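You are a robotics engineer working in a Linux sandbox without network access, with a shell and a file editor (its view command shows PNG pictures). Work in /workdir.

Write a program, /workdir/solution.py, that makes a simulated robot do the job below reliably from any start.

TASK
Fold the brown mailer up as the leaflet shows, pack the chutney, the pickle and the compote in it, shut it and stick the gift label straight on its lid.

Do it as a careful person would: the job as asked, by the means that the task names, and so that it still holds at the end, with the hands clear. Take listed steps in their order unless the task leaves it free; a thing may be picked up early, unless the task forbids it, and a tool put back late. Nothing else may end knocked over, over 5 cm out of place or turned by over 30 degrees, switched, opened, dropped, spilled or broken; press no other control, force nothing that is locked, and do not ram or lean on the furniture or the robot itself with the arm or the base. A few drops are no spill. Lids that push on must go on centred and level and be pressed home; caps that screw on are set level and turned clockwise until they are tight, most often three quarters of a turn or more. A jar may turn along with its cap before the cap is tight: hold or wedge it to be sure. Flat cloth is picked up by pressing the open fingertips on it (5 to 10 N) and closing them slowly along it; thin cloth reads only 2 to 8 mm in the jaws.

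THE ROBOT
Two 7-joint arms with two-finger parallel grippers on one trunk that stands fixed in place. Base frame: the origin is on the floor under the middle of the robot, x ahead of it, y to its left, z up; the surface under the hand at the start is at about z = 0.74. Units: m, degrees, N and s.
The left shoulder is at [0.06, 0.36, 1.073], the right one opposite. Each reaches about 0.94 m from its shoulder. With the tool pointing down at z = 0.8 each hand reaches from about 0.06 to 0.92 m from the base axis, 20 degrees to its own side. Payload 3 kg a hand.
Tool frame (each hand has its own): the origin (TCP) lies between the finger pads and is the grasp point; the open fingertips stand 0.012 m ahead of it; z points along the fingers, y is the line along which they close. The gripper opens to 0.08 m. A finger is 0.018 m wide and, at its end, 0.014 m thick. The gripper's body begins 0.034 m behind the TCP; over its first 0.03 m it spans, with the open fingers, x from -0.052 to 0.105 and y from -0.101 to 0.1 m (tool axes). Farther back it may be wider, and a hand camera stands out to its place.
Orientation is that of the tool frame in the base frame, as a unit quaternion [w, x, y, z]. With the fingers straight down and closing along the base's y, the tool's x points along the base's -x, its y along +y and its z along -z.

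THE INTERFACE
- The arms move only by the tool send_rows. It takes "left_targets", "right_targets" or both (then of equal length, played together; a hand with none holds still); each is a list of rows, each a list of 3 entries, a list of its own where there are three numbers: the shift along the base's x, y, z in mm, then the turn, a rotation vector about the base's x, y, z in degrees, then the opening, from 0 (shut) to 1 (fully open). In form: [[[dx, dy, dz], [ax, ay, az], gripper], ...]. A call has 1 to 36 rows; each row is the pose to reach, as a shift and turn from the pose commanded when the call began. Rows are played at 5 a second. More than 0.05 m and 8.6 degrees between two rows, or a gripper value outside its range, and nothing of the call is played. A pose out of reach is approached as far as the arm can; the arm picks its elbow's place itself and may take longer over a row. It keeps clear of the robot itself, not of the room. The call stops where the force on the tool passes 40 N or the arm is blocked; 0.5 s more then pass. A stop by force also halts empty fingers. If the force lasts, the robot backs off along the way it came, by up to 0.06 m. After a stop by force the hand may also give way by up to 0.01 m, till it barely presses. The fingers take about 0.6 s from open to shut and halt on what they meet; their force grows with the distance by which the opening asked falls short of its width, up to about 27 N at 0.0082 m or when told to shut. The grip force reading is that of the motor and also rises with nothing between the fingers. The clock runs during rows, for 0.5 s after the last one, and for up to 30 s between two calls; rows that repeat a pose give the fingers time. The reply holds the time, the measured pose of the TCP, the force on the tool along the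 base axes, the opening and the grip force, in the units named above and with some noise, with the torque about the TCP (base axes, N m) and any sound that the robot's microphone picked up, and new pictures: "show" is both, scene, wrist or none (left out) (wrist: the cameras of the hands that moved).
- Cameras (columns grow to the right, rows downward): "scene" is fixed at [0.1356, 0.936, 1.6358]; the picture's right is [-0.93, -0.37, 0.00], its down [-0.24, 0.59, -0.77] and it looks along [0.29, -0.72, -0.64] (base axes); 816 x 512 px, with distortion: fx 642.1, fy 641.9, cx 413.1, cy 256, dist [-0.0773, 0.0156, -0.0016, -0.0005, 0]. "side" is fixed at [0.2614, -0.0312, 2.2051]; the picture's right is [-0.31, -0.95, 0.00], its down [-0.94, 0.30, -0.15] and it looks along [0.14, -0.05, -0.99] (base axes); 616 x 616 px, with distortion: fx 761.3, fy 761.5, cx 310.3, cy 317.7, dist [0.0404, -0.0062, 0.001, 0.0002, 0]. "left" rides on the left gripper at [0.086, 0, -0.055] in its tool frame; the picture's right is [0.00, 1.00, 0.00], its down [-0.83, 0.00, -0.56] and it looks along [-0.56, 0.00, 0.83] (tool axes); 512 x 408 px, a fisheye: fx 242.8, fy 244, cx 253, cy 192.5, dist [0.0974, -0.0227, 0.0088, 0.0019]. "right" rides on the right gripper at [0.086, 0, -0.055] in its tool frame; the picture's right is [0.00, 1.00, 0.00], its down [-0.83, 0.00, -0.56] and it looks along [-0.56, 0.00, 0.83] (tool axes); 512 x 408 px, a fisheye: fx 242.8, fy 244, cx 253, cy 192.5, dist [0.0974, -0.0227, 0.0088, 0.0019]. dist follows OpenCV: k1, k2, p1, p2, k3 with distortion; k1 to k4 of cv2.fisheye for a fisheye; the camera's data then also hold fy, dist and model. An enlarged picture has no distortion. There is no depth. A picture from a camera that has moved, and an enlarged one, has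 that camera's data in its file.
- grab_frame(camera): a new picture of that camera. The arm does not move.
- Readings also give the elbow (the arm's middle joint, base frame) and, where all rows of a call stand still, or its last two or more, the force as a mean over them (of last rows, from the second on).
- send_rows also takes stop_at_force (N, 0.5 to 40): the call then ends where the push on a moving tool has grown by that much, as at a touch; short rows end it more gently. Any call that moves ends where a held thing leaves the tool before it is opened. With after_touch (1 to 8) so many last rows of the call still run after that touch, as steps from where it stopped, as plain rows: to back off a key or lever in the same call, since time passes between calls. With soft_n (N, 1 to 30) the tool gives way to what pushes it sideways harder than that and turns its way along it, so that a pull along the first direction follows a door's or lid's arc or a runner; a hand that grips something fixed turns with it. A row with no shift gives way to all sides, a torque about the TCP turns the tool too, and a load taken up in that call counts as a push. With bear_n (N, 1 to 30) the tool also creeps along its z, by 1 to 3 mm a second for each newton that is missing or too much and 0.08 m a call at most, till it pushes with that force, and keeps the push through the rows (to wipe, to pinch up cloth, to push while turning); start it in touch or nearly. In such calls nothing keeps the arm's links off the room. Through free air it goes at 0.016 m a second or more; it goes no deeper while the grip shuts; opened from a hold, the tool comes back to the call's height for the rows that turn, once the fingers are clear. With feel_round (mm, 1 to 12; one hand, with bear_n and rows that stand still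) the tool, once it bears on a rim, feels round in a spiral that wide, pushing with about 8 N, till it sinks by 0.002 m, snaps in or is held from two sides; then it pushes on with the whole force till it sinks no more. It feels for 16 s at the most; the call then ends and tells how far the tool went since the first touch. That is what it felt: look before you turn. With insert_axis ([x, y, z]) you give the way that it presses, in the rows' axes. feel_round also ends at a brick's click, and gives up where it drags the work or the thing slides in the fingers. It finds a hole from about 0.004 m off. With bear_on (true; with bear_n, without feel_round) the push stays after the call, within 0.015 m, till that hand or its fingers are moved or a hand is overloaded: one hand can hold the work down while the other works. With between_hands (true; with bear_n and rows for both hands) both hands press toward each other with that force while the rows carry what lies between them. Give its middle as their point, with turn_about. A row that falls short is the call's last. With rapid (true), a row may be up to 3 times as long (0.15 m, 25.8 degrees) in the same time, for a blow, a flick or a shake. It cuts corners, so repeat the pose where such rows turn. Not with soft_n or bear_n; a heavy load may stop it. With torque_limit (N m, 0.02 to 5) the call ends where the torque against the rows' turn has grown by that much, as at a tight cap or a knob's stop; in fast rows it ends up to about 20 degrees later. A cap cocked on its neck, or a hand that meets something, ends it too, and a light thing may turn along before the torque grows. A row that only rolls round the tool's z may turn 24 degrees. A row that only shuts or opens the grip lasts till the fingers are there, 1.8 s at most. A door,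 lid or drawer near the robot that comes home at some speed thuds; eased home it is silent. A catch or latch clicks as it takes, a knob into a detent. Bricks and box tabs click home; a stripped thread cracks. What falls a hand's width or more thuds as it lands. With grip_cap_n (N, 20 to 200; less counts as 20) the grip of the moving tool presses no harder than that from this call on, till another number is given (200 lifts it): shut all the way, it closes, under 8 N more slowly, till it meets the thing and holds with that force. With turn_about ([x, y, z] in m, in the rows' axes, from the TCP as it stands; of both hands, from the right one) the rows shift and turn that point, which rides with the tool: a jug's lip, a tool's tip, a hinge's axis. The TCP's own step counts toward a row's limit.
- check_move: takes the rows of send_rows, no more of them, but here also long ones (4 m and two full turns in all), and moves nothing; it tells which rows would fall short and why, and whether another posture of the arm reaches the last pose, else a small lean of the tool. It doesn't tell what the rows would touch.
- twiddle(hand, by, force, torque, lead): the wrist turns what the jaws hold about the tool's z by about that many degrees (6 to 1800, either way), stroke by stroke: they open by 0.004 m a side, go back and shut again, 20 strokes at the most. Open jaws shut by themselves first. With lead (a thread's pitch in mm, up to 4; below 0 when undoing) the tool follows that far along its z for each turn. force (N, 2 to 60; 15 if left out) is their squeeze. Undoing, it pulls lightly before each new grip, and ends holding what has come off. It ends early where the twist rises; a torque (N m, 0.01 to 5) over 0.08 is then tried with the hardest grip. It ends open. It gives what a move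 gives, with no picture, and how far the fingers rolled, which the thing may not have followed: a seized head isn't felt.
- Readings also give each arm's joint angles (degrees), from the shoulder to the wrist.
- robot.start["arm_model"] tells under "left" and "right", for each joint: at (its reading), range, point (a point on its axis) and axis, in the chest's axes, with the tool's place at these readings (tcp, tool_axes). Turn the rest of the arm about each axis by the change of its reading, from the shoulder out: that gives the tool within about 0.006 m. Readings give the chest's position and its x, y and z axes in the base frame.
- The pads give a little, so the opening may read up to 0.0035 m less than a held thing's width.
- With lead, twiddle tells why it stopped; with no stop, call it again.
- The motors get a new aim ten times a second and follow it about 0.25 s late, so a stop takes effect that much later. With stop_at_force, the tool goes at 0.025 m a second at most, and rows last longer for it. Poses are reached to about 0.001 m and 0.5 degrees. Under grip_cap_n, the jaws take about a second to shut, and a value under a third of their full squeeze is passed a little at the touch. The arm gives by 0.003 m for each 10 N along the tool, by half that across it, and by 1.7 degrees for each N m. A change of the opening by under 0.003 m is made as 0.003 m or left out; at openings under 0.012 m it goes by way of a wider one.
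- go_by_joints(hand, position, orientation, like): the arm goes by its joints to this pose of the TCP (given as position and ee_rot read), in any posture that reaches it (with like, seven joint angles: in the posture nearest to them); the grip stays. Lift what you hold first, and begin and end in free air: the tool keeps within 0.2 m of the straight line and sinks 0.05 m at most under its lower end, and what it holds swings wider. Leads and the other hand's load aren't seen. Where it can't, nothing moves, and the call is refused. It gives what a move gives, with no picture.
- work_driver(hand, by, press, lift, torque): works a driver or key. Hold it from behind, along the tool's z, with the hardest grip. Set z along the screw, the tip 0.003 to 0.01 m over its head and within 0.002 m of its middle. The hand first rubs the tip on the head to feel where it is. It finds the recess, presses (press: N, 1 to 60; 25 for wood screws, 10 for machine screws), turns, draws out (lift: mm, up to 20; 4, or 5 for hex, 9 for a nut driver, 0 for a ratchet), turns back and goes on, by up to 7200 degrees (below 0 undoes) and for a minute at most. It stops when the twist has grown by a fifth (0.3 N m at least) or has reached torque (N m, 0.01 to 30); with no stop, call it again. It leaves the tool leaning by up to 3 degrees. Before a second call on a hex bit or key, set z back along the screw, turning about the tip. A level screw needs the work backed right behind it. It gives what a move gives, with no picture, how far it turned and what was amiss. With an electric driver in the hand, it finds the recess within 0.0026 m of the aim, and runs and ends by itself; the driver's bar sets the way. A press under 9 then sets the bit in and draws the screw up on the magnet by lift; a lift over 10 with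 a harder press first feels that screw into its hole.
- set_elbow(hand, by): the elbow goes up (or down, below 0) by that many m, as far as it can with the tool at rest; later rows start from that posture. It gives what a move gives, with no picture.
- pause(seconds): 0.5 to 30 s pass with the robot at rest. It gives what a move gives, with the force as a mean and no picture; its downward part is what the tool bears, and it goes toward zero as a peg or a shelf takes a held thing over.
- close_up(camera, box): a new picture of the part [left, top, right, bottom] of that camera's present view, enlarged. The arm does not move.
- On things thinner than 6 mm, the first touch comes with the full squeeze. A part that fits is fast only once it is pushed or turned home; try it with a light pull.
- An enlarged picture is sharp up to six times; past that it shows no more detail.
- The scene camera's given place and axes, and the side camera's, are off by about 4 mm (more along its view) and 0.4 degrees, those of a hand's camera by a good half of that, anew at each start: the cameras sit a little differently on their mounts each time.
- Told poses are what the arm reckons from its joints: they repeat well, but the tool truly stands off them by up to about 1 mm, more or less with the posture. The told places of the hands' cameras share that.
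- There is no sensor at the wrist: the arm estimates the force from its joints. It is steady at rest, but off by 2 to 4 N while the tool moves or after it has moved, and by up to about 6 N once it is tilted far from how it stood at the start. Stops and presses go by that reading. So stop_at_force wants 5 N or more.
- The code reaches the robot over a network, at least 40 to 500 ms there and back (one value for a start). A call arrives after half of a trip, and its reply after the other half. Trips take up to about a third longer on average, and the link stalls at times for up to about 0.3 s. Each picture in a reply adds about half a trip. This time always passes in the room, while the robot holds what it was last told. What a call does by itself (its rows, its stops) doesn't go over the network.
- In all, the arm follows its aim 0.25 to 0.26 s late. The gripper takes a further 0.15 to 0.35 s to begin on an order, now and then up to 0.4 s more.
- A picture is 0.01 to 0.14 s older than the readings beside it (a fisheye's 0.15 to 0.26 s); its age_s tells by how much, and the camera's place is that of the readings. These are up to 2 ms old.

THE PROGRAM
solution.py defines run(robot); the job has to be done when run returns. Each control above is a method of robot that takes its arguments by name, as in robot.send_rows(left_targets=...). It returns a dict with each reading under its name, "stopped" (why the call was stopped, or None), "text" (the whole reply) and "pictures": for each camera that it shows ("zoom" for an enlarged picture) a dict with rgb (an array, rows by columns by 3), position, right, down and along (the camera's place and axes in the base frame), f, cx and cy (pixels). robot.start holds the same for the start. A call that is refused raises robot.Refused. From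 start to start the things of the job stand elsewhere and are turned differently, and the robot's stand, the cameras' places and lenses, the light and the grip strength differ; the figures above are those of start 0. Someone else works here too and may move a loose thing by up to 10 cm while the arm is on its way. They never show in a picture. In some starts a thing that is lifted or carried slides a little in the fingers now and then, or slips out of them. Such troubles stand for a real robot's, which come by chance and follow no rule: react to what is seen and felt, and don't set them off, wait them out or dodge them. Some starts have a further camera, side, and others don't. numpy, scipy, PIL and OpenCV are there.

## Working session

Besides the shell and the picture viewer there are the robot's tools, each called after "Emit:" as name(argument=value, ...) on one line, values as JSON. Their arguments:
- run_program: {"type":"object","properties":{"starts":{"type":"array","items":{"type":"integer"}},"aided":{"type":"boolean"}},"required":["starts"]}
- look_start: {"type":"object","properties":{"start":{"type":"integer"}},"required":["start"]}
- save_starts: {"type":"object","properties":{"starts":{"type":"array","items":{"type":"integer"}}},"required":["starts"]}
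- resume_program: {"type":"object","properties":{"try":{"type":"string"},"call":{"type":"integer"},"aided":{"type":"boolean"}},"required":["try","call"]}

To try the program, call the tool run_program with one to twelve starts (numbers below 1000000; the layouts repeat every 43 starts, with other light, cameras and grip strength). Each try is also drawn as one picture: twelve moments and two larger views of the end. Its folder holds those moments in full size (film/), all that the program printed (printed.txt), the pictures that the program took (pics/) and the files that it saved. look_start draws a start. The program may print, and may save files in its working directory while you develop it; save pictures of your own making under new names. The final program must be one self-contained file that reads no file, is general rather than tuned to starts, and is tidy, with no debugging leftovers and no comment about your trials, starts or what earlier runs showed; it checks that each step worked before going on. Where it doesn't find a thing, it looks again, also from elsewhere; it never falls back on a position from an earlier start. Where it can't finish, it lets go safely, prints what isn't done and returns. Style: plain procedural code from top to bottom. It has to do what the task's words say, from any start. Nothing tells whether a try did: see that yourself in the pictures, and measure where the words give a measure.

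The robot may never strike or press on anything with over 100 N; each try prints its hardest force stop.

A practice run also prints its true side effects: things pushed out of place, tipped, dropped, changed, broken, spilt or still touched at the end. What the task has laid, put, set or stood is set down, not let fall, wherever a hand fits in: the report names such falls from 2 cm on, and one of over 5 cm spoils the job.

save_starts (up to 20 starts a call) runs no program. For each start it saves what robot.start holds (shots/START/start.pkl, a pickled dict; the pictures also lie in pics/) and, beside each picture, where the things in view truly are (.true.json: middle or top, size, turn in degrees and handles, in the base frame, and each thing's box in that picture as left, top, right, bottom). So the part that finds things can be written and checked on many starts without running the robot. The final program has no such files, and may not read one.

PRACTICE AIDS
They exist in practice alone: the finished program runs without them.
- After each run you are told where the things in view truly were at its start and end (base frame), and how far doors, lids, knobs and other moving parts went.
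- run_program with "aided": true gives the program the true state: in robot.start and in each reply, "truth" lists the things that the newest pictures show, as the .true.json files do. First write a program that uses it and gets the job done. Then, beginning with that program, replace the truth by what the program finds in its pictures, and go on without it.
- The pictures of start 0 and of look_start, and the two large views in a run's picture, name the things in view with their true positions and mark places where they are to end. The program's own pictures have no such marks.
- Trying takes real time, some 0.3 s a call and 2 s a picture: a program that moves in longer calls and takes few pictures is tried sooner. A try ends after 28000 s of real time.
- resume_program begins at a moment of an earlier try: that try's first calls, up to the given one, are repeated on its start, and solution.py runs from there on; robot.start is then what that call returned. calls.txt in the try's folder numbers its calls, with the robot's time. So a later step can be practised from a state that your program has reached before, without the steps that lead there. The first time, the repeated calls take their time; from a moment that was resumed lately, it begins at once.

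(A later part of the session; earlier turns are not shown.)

```bash
cd /workdir; cat src/p2b_things.py src/p3_robot.py src/p4_place.py
```

```text
# ---------------------------------------------------------------- seeing the other things

JARS = ('chutney', 'pickle', 'compote')
JAR_HEIGHT, JAR_RADIUS = 45, 26
LABEL_HEIGHT, LABEL_LENGTH, LABEL_WIDTH = 75, 114, 76


def disc(radius):
    return cv2.getStructuringElement(cv2.MORPH_ELLIPSE, (2 * int(radius) + 1,) * 2)


def white_patches(view, grid, cell, area):
    """White outlines of about this area on a level grid, and the grid's log colours as shares of white."""
    red, green, blue = np.log(sample(view['rgb'], pixels(view, grid), 4) / view['white']).transpose(2, 0, 1)
    whiteness = cv2.morphologyEx(np.minimum(red + 0.1, 2 * blue - red), cv2.MORPH_CLOSE, disc(3 / cell))
    outlines = [outline for level in (-0.5, -0.7, -0.3, -0.9, -0.1, -1.1) for outline in
                cv2.findContours((whiteness > level).astype(np.uint8), cv2.RETR_LIST, cv2.CHAIN_APPROX_NONE)[0]
                if abs(cv2.contourArea(outline) * cell ** 2 / area - 1) < 0.4]
    return outlines, red, green, blue


def find_jars(view, centre=(600, 100), half=600, cell=2, height=JAR_HEIGHT):
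    """(x, y, hue) of each jar top: a white disc in a coloured ring. Hue 0 is red, 60 yellow."""
    grid = plan_grid(centre, half, cell) + (0, 0, height)
    outlines, red, green, blue = white_patches(view, grid, cell, 1050)
    directions = along(np.arange(0, 360, 10)).T / cell
    jars = []
    for outline in outlines:
        middle, axes, _ = cv2.fitEllipse(outline)
        place = grid[0, 0, :2] + vec(*middle[::-1]) * cell
        if min(axes) < 0.85 * max(axes) or any(np.linalg.norm(jar[:2] - place) < JAR_RADIUS for jar in jars):
            continue
        if (sample(red - blue, (middle + directions * 22)[None]) > 0.4).mean() > 0.7:
            r, g, b = (np.median(np.exp(sample(colour, (middle + directions * 20)[None])))
                       for colour in (red, green, blue))
            jars.append(vec(*place, np.degrees(np.arctan2(3 ** 0.5 * (g - b), 2 * r - g - b))))
    return jars


def find_label(view, centre=(600, -100), half=600, cell=2, height=LABEL_HEIGHT):
    """(x, y, yaw) of a white rectangle of the label's size on a darker ground, or None."""
    grid = plan_grid(centre, half, cell) + (0, 0, height)
    outlines, _, _, blue = white_patches(view, grid, cell, LABEL_LENGTH * LABEL_WIDTH)
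    for outline in outlines:
        body = cv2.morphologyEx(cv2.fillPoly(np.zeros(blue.shape, np.uint8), [outline], 1), cv2.MORPH_OPEN,
                                disc(12 / cell))
        if not body.any():
            continue
        (column, row), sides, angle = cv2.minAreaRect(cv2.findNonZero(body))
        around = cv2.dilate(body, disc(14 / cell)) > cv2.dilate(body, disc(6 / cell))
        if (abs(np.sort(sides) * cell - (LABEL_WIDTH, LABEL_LENGTH)).max() < 9
                and np.median(blue[body > 0]) - np.median(blue[around]) > 0.6):
            yaw = (-angle + (90 if sides[0] > sides[1] else 0) + 90) % 180 - 90
            return vec(*(grid[0, 0, :2] + vec(row, column) * cell), yaw)
    return None


# ---------------------------------------------------------------- moving the arms

def command(name, **arguments):
    reply = getattr(S['robot'], name)(**arguments)
    if 'left_position' in reply:
        S['last'] = reply
    return reply


def measured(hand):
    w, x, y, z = S['last'][hand + '_ee_rot']
    return np.array(S['last'][hand + '_position']) * 1000, Rotation.from_quat([x, y, z, w]).as_matrix()


def adopt_measured(hand):
    S[hand] = (*measured(hand), S[hand][2])


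def force(hand):
    return np.array(S['last'][hand + '_contact_force']) @ rz(S['place'][2])


def gap(hand):
    return S['last'][hand + '_opening'] * 1000


def tip_of(hand, tip=(0, 0, 12)):
    position, rotation = measured(hand)
    return to_box(position + rotation @ vec(*tip))


def shifted(pose, shift=(0, 0, 0), opening=None):
    """The pose moved along the box's axes, maybe with another opening."""
    return pose[0] + rz(S['place'][2]) @ vec(*shift), pose[1], pose[2] if opening is None else opening


def blend(first, second, part):
    return (first[0] + (second[0] - first[0]) * part, turn(turn_between(first[1], second[1]) * part) @ first[1],
            first[2] + (second[2] - first[2]) * part)


def move_both(paths, speed=150, dwell=0, **options):
    """Play equally long lists of poses, one list a hand. True unless the robot stopped or fell short."""
    rows = {hand: [] for hand in paths}
    for legs in zip(*(zip([S[hand]] + path, path) for hand, path in paths.items())):
        seconds = max(max(np.linalg.norm(b[0] - a[0]) / speed, np.linalg.norm(turn_between(a[1], b[1])) / 40)
                      for a, b in legs)
        count = max(int(np.ceil(seconds * 5)), 1)
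        for hand, (a, b) in zip(paths, legs):
            rows[hand] += [blend(a, b, (i + 1) / count) for i in range(count)]
    rows = {hand: poses + poses[-1:] * dwell for hand, poses in rows.items()}
    S['heard'] = ''
    for first in range(0, max(map(len, rows.values())), 36):
        chunk = {hand: poses[first:first + 36] for hand, poses in rows.items()}
        reply = command('send_rows', **options, **{
            hand + '_targets': [[(position - S[hand][0]).tolist(), turn_between(S[hand][1], rotation).tolist(),
                                 float(np.clip(opening / 80, 0, 1))] for position, rotation, opening in poses]
            for hand, poses in chunk.items()})
        lines = reply['text'].split('\n')
        S['heard'] += ' '.join(line for line in lines if line.startswith('heard'))
        S.update({hand: poses[-1] for hand, poses in chunk.items()})
        # A stop takes the measured pose as the commanded one for both hands, a shortfall for that hand.
        halted = [hand for hand in HANDS
                  if reply['stopped'] or any(line.startswith(hand) and 'out of reach' in line for line in lines)]
        for hand in halted:
            adopt_measured(hand)
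        if halted:
            return False
    return True


def move(hand, *poses, **options):
    return move_both({hand: list(poses)}, **options)


def rise(hand, height=90):
    return move(hand, shifted(S[hand], (0, 0, height)))


def set_jaws(hand, opening, dwell=3):
    return move(hand, shifted(S[hand], opening=opening), dwell=dwell)


def arm_chain(hand, angles):
    """The TCP's position and rotation, and a point on each joint's axis, for these joint angles."""
    model = S['arm_model'][hand]
    rotation, shift = np.array(S['last']['chest axes']).T, np.array(S['last']['chest position']) * 1000
    joints = []
    for axis, point, change in zip(model['axis'], np.array(model['point']) * 1000, np.array(angles) - model['at']):
        joints.append(rotation @ point + shift)
        bend = turn(np.array(axis) * change)
        rotation, shift = rotation @ bend, shift + rotation @ (point - bend @ point)
    return rotation @ np.array(model['tcp']) * 1000 + shift, rotation @ np.array(model['tool_axes']).T, joints


def swivel(hand, joints):
    """How far the elbow is swung outward from the upright plane through shoulder and wrist."""
    line, elbow = joints[5] - joints[1], joints[3] - joints[1]
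    level = np.cross((0, 0, 1), line)
    upward = np.cross(line, level) / np.linalg.norm(line)
    return SIDE[hand] * np.degrees(np.arctan2(elbow @ level, elbow @ upward))


def solve_arm(hand, pose, elbow):
    """Joint angles for a pose, clear of their ends and with the elbow swung out by about `elbow`, and their cost."""
    low, high = np.array(S['arm_model'][hand]['range']).T

    def misses(angles):
        position, rotation, joints = arm_chain(hand, angles)
        return np.r_[position - pose[0], 3 * turn_between(pose[1], rotation), 0.1 * (swivel(hand, joints) - elbow),
                     0.3 * np.maximum(18 - np.minimum(angles - low, high - angles), 0)]

    postures = [least_squares(misses, vec(0, 25, -10 * SIDE[hand], 130, 0, 25, roll), bounds=(low + 2, high - 2),
                              max_nfev=60) for roll in (-135, -45, 45)]
    best = min(postures, key=lambda posture: round(posture.cost, 1))
    return best.x, best.cost


def go_by_joints(hand, pose, elbow=20):
    """Go to a pose in free air, in a posture that leaves the arm room to move on."""
    x, y, z, w = Rotation.from_matrix(pose[1]).as_quat()
    try:
        command('go_by_joints', hand=hand, position=(pose[0] / 1000).tolist(), orientation=[w, x, y, z],
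                like=solve_arm(hand, pose, elbow)[0].tolist())
        S[hand] = (pose[0], pose[1], S[hand][2])
    except S['robot'].Refused:
        move(hand, pose)


def look(*hands):
    """Fresh views from the hands' cameras, taken once the arms are at rest."""
    command('pause', seconds=0.5)
    return [make_view(hand, command('grab_frame', camera=hand)['pictures'][hand]) for hand in hands]


def raise_elbow(hand):
    """Rows can let the elbow sink toward the robot's middle or far out; this brings it back up."""
    if not -20 < swivel(hand, arm_chain(hand, S['last'][hand + '_joint angles'])[2]) < 60:
        command('set_elbow', hand=hand, by=0.3)


def hover(hand, pose, height=140):
    """Go up, then across to above the pose, with the TCP at least this high over the table."""
    position, rotation, opening = S[hand]
    level = max(TABLE + height, pose[0][2])
    above = vec(*pose[0][:2], level), pose[1], pose[2]
    move(hand, (vec(*position[:2], max(level, position[2])), rotation, opening), above, speed=220)
    raise_elbow(hand)
    if np.linalg.norm(S[hand][0] - above[0]) > 35 and not move(hand, above):
        go_by_joints(hand, above)


def press_down(hand, newtons):
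    """Lower the hand till it bears on what is under it with this force."""
    for _ in range(6):
        missing = newtons - (force(hand)[2] - S['unloaded'][hand])
        if abs(missing) < 3:
            return
        move(hand, shifted(S[hand], (0, 0, -np.clip(missing / 3.2, -5, 5))), speed=12)


def touch_down(hand, pose, newtons):
    """From just above a surface, bear on it at this pose."""
    S['unloaded'][hand] = force(hand)[2]
    move(hand, shifted(pose, (0, 0, -newtons / 5)), speed=15)
    press_down(hand, newtons)


def observe(hands, *doubtful):
    """Look at the mailer and update its place and folds; those named may be far from what was expected."""
    for attempt in range(3):
        views = look(*hands)
        if attempt:
            S['place'] = search_mailer(views, 120, 30)
        for name in doubtful:
            S['folds'][name] = scan_fold(views, name)
        slack = {name: 3 for name, angle in S['folds'].items() if angle > 3}
        slack.update({name: 0.7 for name in S['locked']}, **dict.fromkeys(doubtful, 8))
        place, folds, _, count, share = fit_mailer(views, slack)
        S['fit'] = count, share
        if count > 25 and share > 0.6:
            S['place'], S['folds'] = place, folds
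            return
    raise RuntimeError('the mailer is lost from sight')


def start_up(robot):
    S.update(robot=robot, last=robot.start, arm_model=robot.start['arm_model'], place=vec(500, 0, 0),
             folds=dict.fromkeys(PANELS, 0.0), mount={hand: np.zeros(6) for hand in HANDS}, white={},
             unloaded={}, locked=[])
    for hand in HANDS:
        S[hand] = (*measured(hand), gap(hand))


# ---------------------------------------------------------------- surveying the table

MAP_CENTRE, MAP_HALF, MAP_CELL = (600, 0), 850, 5
SURVEY = ((430, 200, 15), (450, 350, 20), (570, 280, 0),  # x, y and tilt of the hands; the first three always
          (520, 170, 15), (500, 430, 15), (640, 380, 5), (640, 180, 10))


def agreed(sightings, count):
    """The `count` places that most sightings agree on, each seen at least twice."""
    places = []
    while sightings and len(places) < count:
        groups = [[other for other in sightings if np.linalg.norm(other[:2] - one[:2]) < 16] for one in sightings]
        group = max(groups[::-1], key=len)
        if len(group) < 2:
            break
        places.append(np.median(group, 0))
        sightings = [one for one in sightings if np.linalg.norm(one[:2] - places[-1][:2]) > 40]
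    return places


def view_from(x, y, tilt):
    move_both({hand: [(vec(x, side * y, TABLE + 340), ry(tilt) @ DOWN, 80)] for hand, side in SIDE.items()},
              speed=220)
    return look(*HANDS)


def calibrate_cameras():
    """Look at the flat blank with the hands turned two ways, which shows how their cameras sit."""
    for _ in range(3):
        x, y, _ = S['place']
        views = []
        for height, yaw in ((280, 0), (280, 90), (140, 90), (140, 0)):
            move_both({hand: [(vec(max(x, 430), y + side * 165, TABLE + height), rz(-side * yaw) @ DOWN, 80)]
                       for hand, side in SIDE.items()}, speed=220)
            views += look(*HANDS)
        S['place'] = search_mailer(views[-2:], 120, 45)
        S['place'], _, S['mount'], _, share = fit_mailer(views, {}, calibrate=True)
        if share > 0.85:
            return views
        S['mount'] = {hand: np.zeros(6) for hand in HANDS}
    raise RuntimeError('the mailer is not found')


def survey():
    """Find the mailer, the jars and the label, and map the free part of the table."""
    views = [make_view(hand, S['last']['pictures'][hand]) for hand in HANDS]
    views += [view for spot in SURVEY[:3] for view in view_from(*spot)]
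    S['place'] = search_mailer(views, 320, 90)
    close_views = calibrate_cameras()
    for further in SURVEY[3:] + (None,):
        jars = agreed([jar for view in views for jar in find_jars(view)], 3)
        label = agreed([label for label in map(find_label, views) if label is not None], 1)
        if len(jars) == 3 and label:
            break
        if further is None:
            raise RuntimeError('a jar or the label is not found')
        views += view_from(*further)
    S['jars'] = dict(zip(('compote', 'chutney', 'pickle'), sorted(jars, key=lambda jar: jar[2])))
    S['label'] = label[0]
    map_table(views + close_views)


def map_cells(points):
    """Column and row in the table's map."""
    return (points[..., 1::-1] - MAP_CENTRE[::-1] + MAP_HALF) / MAP_CELL


def map_table(views):
    """Maps of the distance to what stands fixed on the table, and of the distance from its edge."""
    grid = plan_grid(MAP_CENTRE, MAP_HALF, MAP_CELL)
    bare = np.zeros(grid.shape[:2], np.uint8)
    for view in views:
        places = pixels(view, grid)
        lit = sample(view['rgb'], places)[..., 2] > 0.25 * view['white'][2]
        bare |= (sample(view['kind'], places) < -0.5) & lit & (places[..., 1] < 245)  # clear of the fingers
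    patches = cv2.findContours(cv2.morphologyEx(bare, cv2.MORPH_OPEN, disc(8)), cv2.RETR_EXTERNAL,
                               cv2.CHAIN_APPROX_SIMPLE)[0]
    corners = np.vstack([patch for patch in patches if cv2.contourArea(patch) * MAP_CELL ** 2 > 200 ** 2])
    top = cv2.fillPoly(bare * 0, [cv2.convexHull(corners)], 1)
    blank = map_cells(to_world(MARK_POINT))
    loose = cv2.dilate(fill_panels(bare.shape, [blank]), disc(1))
    for jar in S['jars'].values():
        cv2.circle(loose, map_cells(jar).round().astype(int), 9, 1, -1)
    fixed = cv2.morphologyEx(top & (1 - (bare | loose)), cv2.MORPH_OPEN, disc(4))
    feeder = to_world([(x, y, 0) for x, y in mirrored([(-57, 40), (-34, 60), (86, 60)])], S['label'])
    cv2.fillPoly(fixed, [map_cells(feeder).round().astype(np.int32)], 1)
    for name, region in (('clearance', 1 - fixed), ('inland', top)):
        S[name] = (cv2.distanceTransform(region, cv2.DIST_L2, 5)
                   - cv2.distanceTransform(1 - region, cv2.DIST_L2, 5)) * MAP_CELL


def shortfall(name, points, wanted):
    """By how much each row of world points fails to keep the wanted distance in this map."""
    return np.maximum(wanted - sample(S[name], map_cells(points)), 0).max(-1)


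def rectangle(x_low, x_high, y_low, y_high):
    return [(x, y, 0) for x in np.linspace(x_low, x_high, 12) for y in np.linspace(y_low, y_high, 12)]


def placing_trouble(places):
    """How far the flat blank at these places comes too near an obstacle or hangs over the table's edge."""
    return (shortfall('clearance', np.array([to_world(MARK_POINT[::3], place) for place in places]), 20)
            + shortfall('inland', np.array([to_world(rectangle(-67, 67, -177, 177), place) for place in places]), 5))


def wrist_reach(hand, x, y, places):
    """Level distance from the shoulder to a wrist at this point beside the mailer, for each of its places."""
    shoulder = arm_chain(hand, S['arm_model'][hand]['at'])[2][1]
    return np.array([np.linalg.norm((to_world((x, SIDE[hand] * y, 0), place) - shoulder)[:2]) for place in places])


def choose_workplace():
    """A place square to the robot with room for both hands round the blank and for the jars on its left."""
    places = np.array([(x, y, 0) for x in range(380, 541, 5) for y in range(-100, 281, 10)], float)
    hands = rectangle(-140, 110, -400, 345) + rectangle(-200, 145, -260, 260) + rectangle(145, 250, 0, 220)
    trouble = (placing_trouble(places) + shortfall('clearance', np.array([to_world(hands, p) for p in places]), 15)
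               + shortfall('inland', np.array([to_world([(200, 320, 0)], place) for place in places]), 45))
    cramped = sum(np.maximum(350 - wrist_reach(hand, -92, y, places), 0) ** 2 for hand in HANDS for y in (110, 230))
    stretched = np.maximum(wrist_reach('left', 296, 105, places) - 725, 0) ** 2
    return places[np.argmin(4 * trouble + cramped / 500 + stretched / 200 + (places[:, 1] / 80) ** 2)]


def plan_slide(goal):
    """Places by which the blank slides to the goal without brushing anything."""
    def route(via):
        return np.vstack([np.linspace(S['place'], via, 7), np.linspace(via, goal, 7)[1:]])

    def cost(places):
        return placing_trouble(places).sum() + 0.1 * np.linalg.norm(np.diff(places, axis=0) * (1, 1, 3), axis=1).sum()

    return min((route((S['place'] + goal) / 2 + (x, y, (goal - S['place'])[2] * part))
                for x in (0, -30, 30, -60) for y in (0, -50, 50) for part in (0, -0.5, 0.5)), key=cost)


def in_the_way(points, route):
    """Whether jars at these points would hinder the blank on its route or the left hand at the route's end."""
    x, y, _ = to_box(points, route[-1]).T
    swept = np.vstack([to_world(MARK_POINT[::4], place) for place in route])
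    near = np.array([np.linalg.norm(swept - point, axis=1).min() < 55 for point in points])
    return near | (y < 385) & (x < 145) | (y < 295)


def parking_spot(name, route):
    spots = to_world([(x, y, 0) for x in range(-40, 400, 15) for y in range(300, 560, 15)], route[-1])
    others = np.array([jar[:2] for other, jar in S['jars'].items() if other != name])
    crowding = np.maximum(90 - np.linalg.norm(spots[:, None, :2] - others, axis=2).min(1), 0)
    trouble = (100 * in_the_way(spots, route) + crowding + shortfall('clearance', spots[:, None], 80)
               + shortfall('inland', spots[:, None], 55))
    return spots[np.argmin(10 * trouble + np.linalg.norm(spots - to_world((120, 330, 0), route[-1]), axis=1))]
```

```bash
cd /workdir; cat src/p5_clear.py src/p6_fold.py
```

```text
# ---------------------------------------------------------------- making room

GRIP_HEIGHT = 30  # of the fingertips over a jar's foot


def jar_pose(place, height, yaw, opening):
    return vec(*place[:2], TABLE + height + 12), rz(yaw) @ DOWN, opening


def holds_jar():
    return abs(gap('left') - 2 * JAR_RADIUS) < 6


def spot_jars():
    """Update the jars' places from the left hand's camera; gives the names of those seen."""
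    seen = find_jars(look('left')[0], S['left'][0], 240, 1)
    pairs = sorted((np.linalg.norm((jar - known) / (70, 70, 6)), name, number)
                   for name, known in S['jars'].items() for number, jar in enumerate(seen))
    matched = {}
    for distance, name, number in pairs:
        if distance < 3.5 and name not in matched and number not in matched.values():
            matched[name] = number
            S['jars'][name] = vec(*seen[number][:2], S['jars'][name][2])
    return matched


def grip_yaw(name, place):
    """The hand's yaw, near the box's, that keeps the open fingers clear of the other jars."""
    def room(yaw):
        fingers = [place[:2] + along(yaw + 90) * reach for reach in (-47, 47)]
        return min([np.linalg.norm(finger - jar[:2]) for finger in fingers
                    for other, jar in S['jars'].items() if other != name] + [52]) - 0.03 * abs(yaw)

    return max(range(-75, 76, 15), key=room)


def pick_jar(name):
    """Take a jar by its sides with the left hand and lift it a little; gives the hand's yaw."""
    for shift in ((0, 0), (0, 0), (-70, 0), (0, 90), (70, 0), (0, 0), (0, -40), (0, 0)):
        aim = S['jars'][name][:2]
        yaw = grip_yaw(name, aim)
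        hover('left', jar_pose(aim + shift, 130, yaw, 80))
        if name not in spot_jars() or np.linalg.norm(S['jars'][name][:2] - aim - shift) > 20:
            continue
        place = S['jars'][name]
        if move('left', jar_pose(place, 70, yaw, 80), jar_pose(place, GRIP_HEIGHT, yaw, 80), speed=100):
            set_jaws('left', 0)
            if holds_jar() and rise('left', 15) and holds_jar():
                return yaw
        set_jaws('left', 80)
    raise RuntimeError(f'the {name} could not be picked up')


def set_jar_down(place, floor, yaw, opening):
    """Lower the held jar till it stands, and let go; False if it was lost before."""
    move('left', jar_pose(place, floor + GRIP_HEIGHT + 12, yaw, 0), speed=100)
    move('left', jar_pose(place, floor + GRIP_HEIGHT - 1, yaw, 0), speed=20)
    held = holds_jar()
    set_jaws('left', opening)
    return held


def park_jar(name, route):
    for _ in range(3):
        pick_jar(name)
        spot = parking_spot(name, route)
        yaw = grip_yaw(name, spot)
        hover('left', jar_pose(spot, 90, yaw, 0), 100)
        if not holds_jar():
            S['jars'][name][:2] = measured('left')[0][:2]
            continue
        S['jars'][name][:2] = spot[:2]
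        if set_jar_down(spot, 0, yaw, 80):
            return
    raise RuntimeError(f'the {name} could not be moved aside')


def slide_blank(route):
    """Press a fingertip on each side wall and slide the blank along the route."""
    def tips(height):
        return {hand: [pose_at((0, side * 150, height))] for hand, side in SIDE.items()}

    move_both(tips(8))
    S['unloaded'] = {hand: force(hand)[2] for hand in HANDS}
    move_both(tips(0), speed=15)
    for hand in HANDS:
        press_down(hand, 12)
    held = {hand: (to_box(S[hand][0]), rz(-S['place'][2]) @ S[hand][1]) for hand in HANDS}
    move_both({hand: [(to_world(point, place), rz(place[2]) @ rotation, 0) for place in route[1:]]
               for hand, (point, rotation) in held.items()}, speed=45)
    S['place'] = vec(*(measured('left')[0] + measured('right')[0])[:2] / 2, route[-1][2])


def view_blank():
    for poses in ({hand: [shifted(S[hand], (0, 0, max(TABLE + 150 - S[hand][0][2], 0)))] for hand in HANDS},
                  {hand: [pose_at((0, side * 150, 150))] for hand, side in SIDE.items()}):
        move_both(poses, speed=220)
    observe(HANDS)


def make_room():
    """Move the jars that are in the way, then slide the blank to where both hands can work on it."""
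    goal = choose_workplace()
    for _ in range(8):
        route = plan_slide(goal)
        hindering = [name for name, jar in S['jars'].items() if in_the_way(vec(*jar[:2], TABLE)[None], route)[0]]
        if hindering:
            hover('right', (vec(450, -330, TABLE + 220), DOWN, 80))
            for name in hindering:
                park_jar(name, route)
        expected = S['place']
        view_blank()
        if np.linalg.norm(S['place'] - expected) > 15:
            continue
        if (abs(S['place'] - goal) < (8, 12, 2.5)).all():
            return
        slide_blank(plan_slide(goal))
        view_blank()
    raise RuntimeError('the mailer could not be slid to a free place')


# ---------------------------------------------------------------- folding the tray

def finger_pose(hand, x, y, z, opening, lean=0, finger=1):
    """Put the inner face of the outer (1) or inner (-1) fingertip at a point; y and lean count outward."""
    side = SIDE[hand]
    return pose_at((x, side * y, z), rx(-side * lean) @ DOWN, opening, (0, finger * side * opening / 2, 12))


def underside(angle, length):
    """A point on the underside of a raised flap, outward and upward from its crease."""
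    return vec(0, 1.5) + length * along(angle) + 1.5 * along(angle - 90)


def hold_flat(hand, y, lean):
    """Press the blank down with both open fingertips."""
    side = SIDE[hand]
    pose = pose_at((0, side * y, 3), rx(-side * lean) @ rz(-90 * side) @ DOWN, 80)
    hover(hand, pose)
    move(hand, shifted(pose, (0, 0, 7)))
    touch_down(hand, pose, 26)


def lift_flap(hand, x, crease, length, bite):
    """Raise a flat flap by friction: a pad pushes on its edge and carries that up along its arc."""
    def pad(out, up, lean=3.5):
        return finger_pose(hand, x, crease + out, up, 80, lean)

    hover(hand, pad(length + 8, 7))
    move(hand, pad(length + 8, 7))
    if move(hand, pad(length + 6, 0.2), pad(length - bite, 0.2), speed=25):
        arc = [pad(*((length - bite) * along(angle) + (0, 0.2))) for angle in range(6, 67, 6)]
        move(hand, *arc, pad(*(length * along(66) + 6)), pad(length + 6, length * sin(66), 10))


def bend_flap(hand, x, crease, length, farthest, last_lean, last_opening):
    """Get a finger behind a raised flap and lay the flap over, so that it stays bent."""
    def pad(point, lean=20, opening=80):
        return finger_pose(hand, x, crease + point[0], point[1], opening, lean)

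    def over(angle):
        return pad(underside(angle, np.interp(angle, (70, 110), (length - 12, 50))),
                   np.interp(angle, (70, 130), (20, last_lean)), np.interp(angle, (90, 130), (80, last_opening)))

    hover(hand, pad((length + 10, 9)))
    move(hand, pad((length + 10, 9)))
    scoop = [pad(underside(angle, length) - np.interp(angle, (20, 65), (17, 12)) * along(70))
             for angle in np.arange(20, 66, 7.5)]
    if move(hand, *scoop, *map(over, [*range(75, farthest, 10), farthest]), dwell=1):
        move(hand, *map(over, range(farthest - 10, 70, -12)), pad((40, 60)))


def inspect(hand, x, y, **expected):
    """Look down on the mailer from above a point; the folds named should have come to these angles."""
    hover(hand, finger_pose(hand, x, y, 135, 80, finger=0))
    S['folds'].update(expected)
    observe([hand], *expected)


def crease_flaps(hand):
    """Stand this side's ears up and start its inner wall, while the other hand holds the blank."""
    for name, x, crease, length, enough in ((hand + ' back ear', 92, 105, 62, 80),
                                            (hand + ' front ear', -92, 105, 62, 80),
                                            (hand + ' inner', 0, 184.5, 66, 18)):
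        for attempt in range(6):
            press_down(OTHER[hand], 26)
            if S['folds'][name] < 18:
                lift_flap(hand, x, crease, length, 4 + attempt % 3)
                inspect(hand, max(x, -40), crease + 40, **{name: 29})
            else:
                bend_flap(hand, x, crease, length, 178, 12, 30)
                inspect(hand, max(x, -40), crease + 60, **{name: 91})
            if S['folds'][name] > enough:
                break
        else:
            raise RuntimeError(f'the {name} flap could not be creased')


def ear_pose(hand, way, wall, lean, opening, away=0):
    """Pinch pose on an upright ear of the back (way 1) or front (-1) wall, which is raised by `wall`."""
    out, up = vec(66.5, 1.5) + 50 * along(wall) + 42 * along(wall + 90) + away * along(90 - lean)
    return pose_at((way * out, SIDE[hand] * 105, up), ry(way * lean) @ DOWN, opening, (0, 0, 0))


def raise_wall(hand, name, lean, sweep, keep=False):
    """Pinch the wall's ear and turn with it. Unless told to keep it, ease it back and let go."""
    way, start = (1 if name == 'back' else -1), S['folds'][name]

    def pinch(wall, opening=0, away=0):
        return ear_pose(hand, way, wall, lean - (wall - start), opening, away)

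    hover(hand, pinch(start, 40, 35))
    move(hand, pinch(start, 40, 35), pinch(start, 40))
    set_jaws(hand, 0, 4)
    raised = gap(hand) > 1.2 and move(hand, *map(pinch, np.linspace(start, start + sweep, 9)[1:]))
    if raised and keep:
        return True
    if raised:
        move(hand, *map(pinch, np.linspace(start + sweep, 0.565 * (start + sweep) - 6, 5)[1:]))
    set_jaws(hand, 40, 2)
    move(hand, (S[hand][0] - 45 * S[hand][1][:, 2], S[hand][1], 40))
    return False


def crease_front_wall():
    """Bend the front wall up in strokes till it stays high enough for a finger to drag it."""
    for _ in range(5):
        press_down('left', 26)
        start = S['folds']['front']
        sweep = min(87 - start, 64)
        raise_wall('right', 'front', sweep - 52, sweep)
        inspect('right', -40, 175, front=0.565 * (start + sweep) - 9)
        if S['folds']['front'] > 33:
            return
    raise RuntimeError('the front wall could not be creased')


def stand_back_wall():
    """Raise the back wall in strokes, as the hand can turn only so far; the last one keeps hold."""
    for _ in range(6):
        press_down('right', 26)
        start = S['folds']['back']
        if start < 22:
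            raise_wall('left', 'back', 50 + start / 8, 56)
        elif raise_wall('left', 'back', 56, 95 - start, keep=True):
            S['folds']['back'] = 91
            return
        hover('left', finger_pose('left', 20, 280, 135, 80, finger=0))
        S['folds']['back'] = 0.565 * (start + 52) - 12
        observe(HANDS, 'back')
    raise RuntimeError('the back wall could not be raised')


def prong_pose(x, z, opening=55):
    """The right hand's fingers lie across the right ears; (x, z) is the front finger's lower inner edge."""
    return pose_at((x, -105, z), rx(78) @ rz(-90) @ DOWN, opening, (-9.5, -opening / 2, 3))


def front_ear_top(wall):
    """Where a finger lying on the front ear's upper corner touches it."""
    def edge(part):
        out, up = (64 - 13.5 * part) * along(wall) + (37.5 + 24.5 * part) * along(wall + 90)
        return vec(-66.5 - out, 1.5 + up)

    return edge(0.32) if wall < 61 else edge(0) + (9, 0)


def hold_both_walls():
    """Drag the front wall up by its ear with one finger; the other finger lands on the back ear."""
    inspect('right', -40, 200, front=S['folds']['front'])
    start = S['folds']['front']
    above = prong_pose(*front_ear_top(start) + (0, 25))
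    go_by_joints('right', shifted(above, (0, -70, 110)), 10)
    move('right', shifted(above, (0, 0, 30)), above)
    move('right', prong_pose(*front_ear_top(start) - (0, 5.5)), speed=30)
    move('right', *(prong_pose(*front_ear_top(wall) - (0, 5.5)) for wall in np.linspace(start, 90, 9)[1:]), speed=60)
    move('right', prong_pose(*front_ear_top(90) + (5, -6.5), 47), dwell=3)
    set_jaws('left', 40)
    move('left', shifted(S['left'], (0, 0, 35)), pose_at((-5, 125, 120), DOWN, 40))
    inspect('left', -20, 270, front=91, back=91)
    if min(S['folds']['front'], S['folds']['back']) < 85:
        raise RuntimeError('the front and back walls do not stay up')


def side_wall_point(outer, inner, length):
    """A point on the inner wall, given the directions of the outer and the inner wall."""
    return (vec(108.5, 1.5) + 69 * along(outer) + 7 * along(outer + 0.13 * (inner - outer))
            + length * along(inner))


def raise_side_wall(hand):
    """Pinch the upright inner wall and carry it up, which creases the outer wall."""
    def pinch(outer, opening=0):
        lean = np.interp(outer, (0, 40), (4, -10))
        return finger_pose(hand, 0, *side_wall_point(outer, 90 - lean, 44), opening, lean, 0)

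    hover(hand, pinch(0, 50))
    move(hand, pinch(0, 50))
    set_jaws(hand, 0, 4)
    if gap(hand) > 1.2:
        move(hand, *map(pinch, [*np.linspace(0, 88, 8)[1:], 75, 60, 45]))
    set_jaws(hand, 50, 2)


def roll_in(hand):
    """With one finger behind the inner wall and one on the ridge, roll the wall over the ears."""
    def behind(outer, inner, length):
        return side_wall_point(outer, inner, length) + 1.5 * along(inner - 90)

    def claw(outer, inner, length):
        point = behind(outer, inner, length)
        span = vec(108.5, 0) + underside(outer, 73) - point
        lean = max(0, np.degrees(np.arcsin(10 / np.linalg.norm(span)) - np.arctan2(span[1], span[0])))
        return finger_pose(hand, 0, *point, span @ along(-lean), lean, -1)

    ready = finger_pose(hand, 0, 195, 100, 66, 40, -1)
    hover(hand, ready)
    return (move(hand, ready, *(finger_pose(hand, 0, *behind(44, inner, 50), 66, 40, -1)
                                for inner in (100, 115, 130, 146)), claw(48, 148, 48), dwell=2)
            and move(hand, claw(65, 158, 48), claw(80, 170, 48), claw(88, 185, 48))
            and move(hand, claw(90, 205, 46), claw(90, 225, 46), claw(90, 243, 50), speed=60))


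def latch(hand):
    """Press the ridge down with the palm while a finger keeps the tabs over their slots."""
    def astride(y, z, opening):
        return finger_pose(hand, 0, y, z, opening, finger=0)

    move(hand, astride(100, 34, 22), astride(102, 34, 18), astride(104, 34, 14), speed=15, dwell=3)
    move(hand, astride(105, 34, 60), dwell=2)
    move(hand, astride(121, 33, 60), astride(121, 24, 56), speed=25)
    move(hand, *(astride(121, 23, opening) for opening in (50, 45, 40, 36, 32)))
    for opening in (28, 24, 20, 16):
        move(hand, astride(121, 22, opening), dwell=2)
        if S['last'][hand + '_grasp_force'] > 6:
            break
    clicks = 0
    for y, z, speed in ((120, 17, 20), (119, 8, 40)):
        pressed = move(hand, astride(y, z, opening), speed=speed, dwell=1)
        clicks += S['heard'].count('click')
        if clicks > 1 or not pressed:
            break
    move(hand, astride(tip_of(hand)[1] * SIDE[hand], 31, 44), dwell=2)
    rise(hand, 80)
    return clicks > 1


def fold_side(hand):
    """Crease the side's inner and outer wall, roll them over the ears and latch them."""
    outer, ridge, inner = (hand + ' ' + name for name in ('outer', 'ridge', 'inner'))
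    for _ in range(8):
        if S['folds'][outer] > 30:
            latched = roll_in(hand) and latch(hand)
            inspect(hand, -20, 270, **dict.fromkeys((outer, ridge, inner), 90))
            if latched or S['folds'][outer] > 84:
                S['locked'] += [outer, ridge, inner, hand + ' front ear', hand + ' back ear', 'front', 'back']
                S['folds'].update(dict.fromkeys(S['locked'], 90))
                return
        elif S['folds'][inner] > 50:
            raise_side_wall(hand)
            inspect(hand, -20, 270, **{outer: 40, inner: 55})
        else:
            bend_flap(hand, 0, 184.5, 66, 150, 25, 80)
            inspect(hand, -20, 270, **{inner: 72})
    raise RuntimeError(f'the {hand} wall did not latch')


def hold_left_ridge():
    def palm(y, z):
        return pose_at((0, y, z), rx(-12) @ DOWN, 80, (0, -30, -35))

    hover('left', palm(107, 82), 150)
    move('left', palm(107, 82))
    move('left', palm(114, 76), speed=25)
    touch_down('left', palm(114, 72), 14)


def crease_blank():
    for hand, y, lean in (('left', 215, 12), ('right', 160, 18)):
        hover(hand, finger_pose(hand, 0, 200, 135, 80, finger=0))
        hold_flat(OTHER[hand], y, lean)
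        observe([hand])
        crease_flaps(hand)
    crease_front_wall()


def stand_walls():
    hover('left', finger_pose('left', 0, 200, 135, 80, finger=0))
    hold_flat('right', 160, 18)
    observe(['left'])
    stand_back_wall()
    hold_both_walls()


def fold_left():
    fold_side('left')
    move('right', shifted(S['right'], (0, 0, 15), 60), shifted(S['right'], (0, -70, 130), 60))
    go_by_joints('right', finger_pose('right', -20, 270, 170, 80, finger=0))
    observe(['right'])


def fold_right():
    hold_left_ridge()
    observe(['right'])
    fold_side('right')
    move('left', shifted(S['left'], (0, -7, 12)))
    inspect('left', -20, 270)
```

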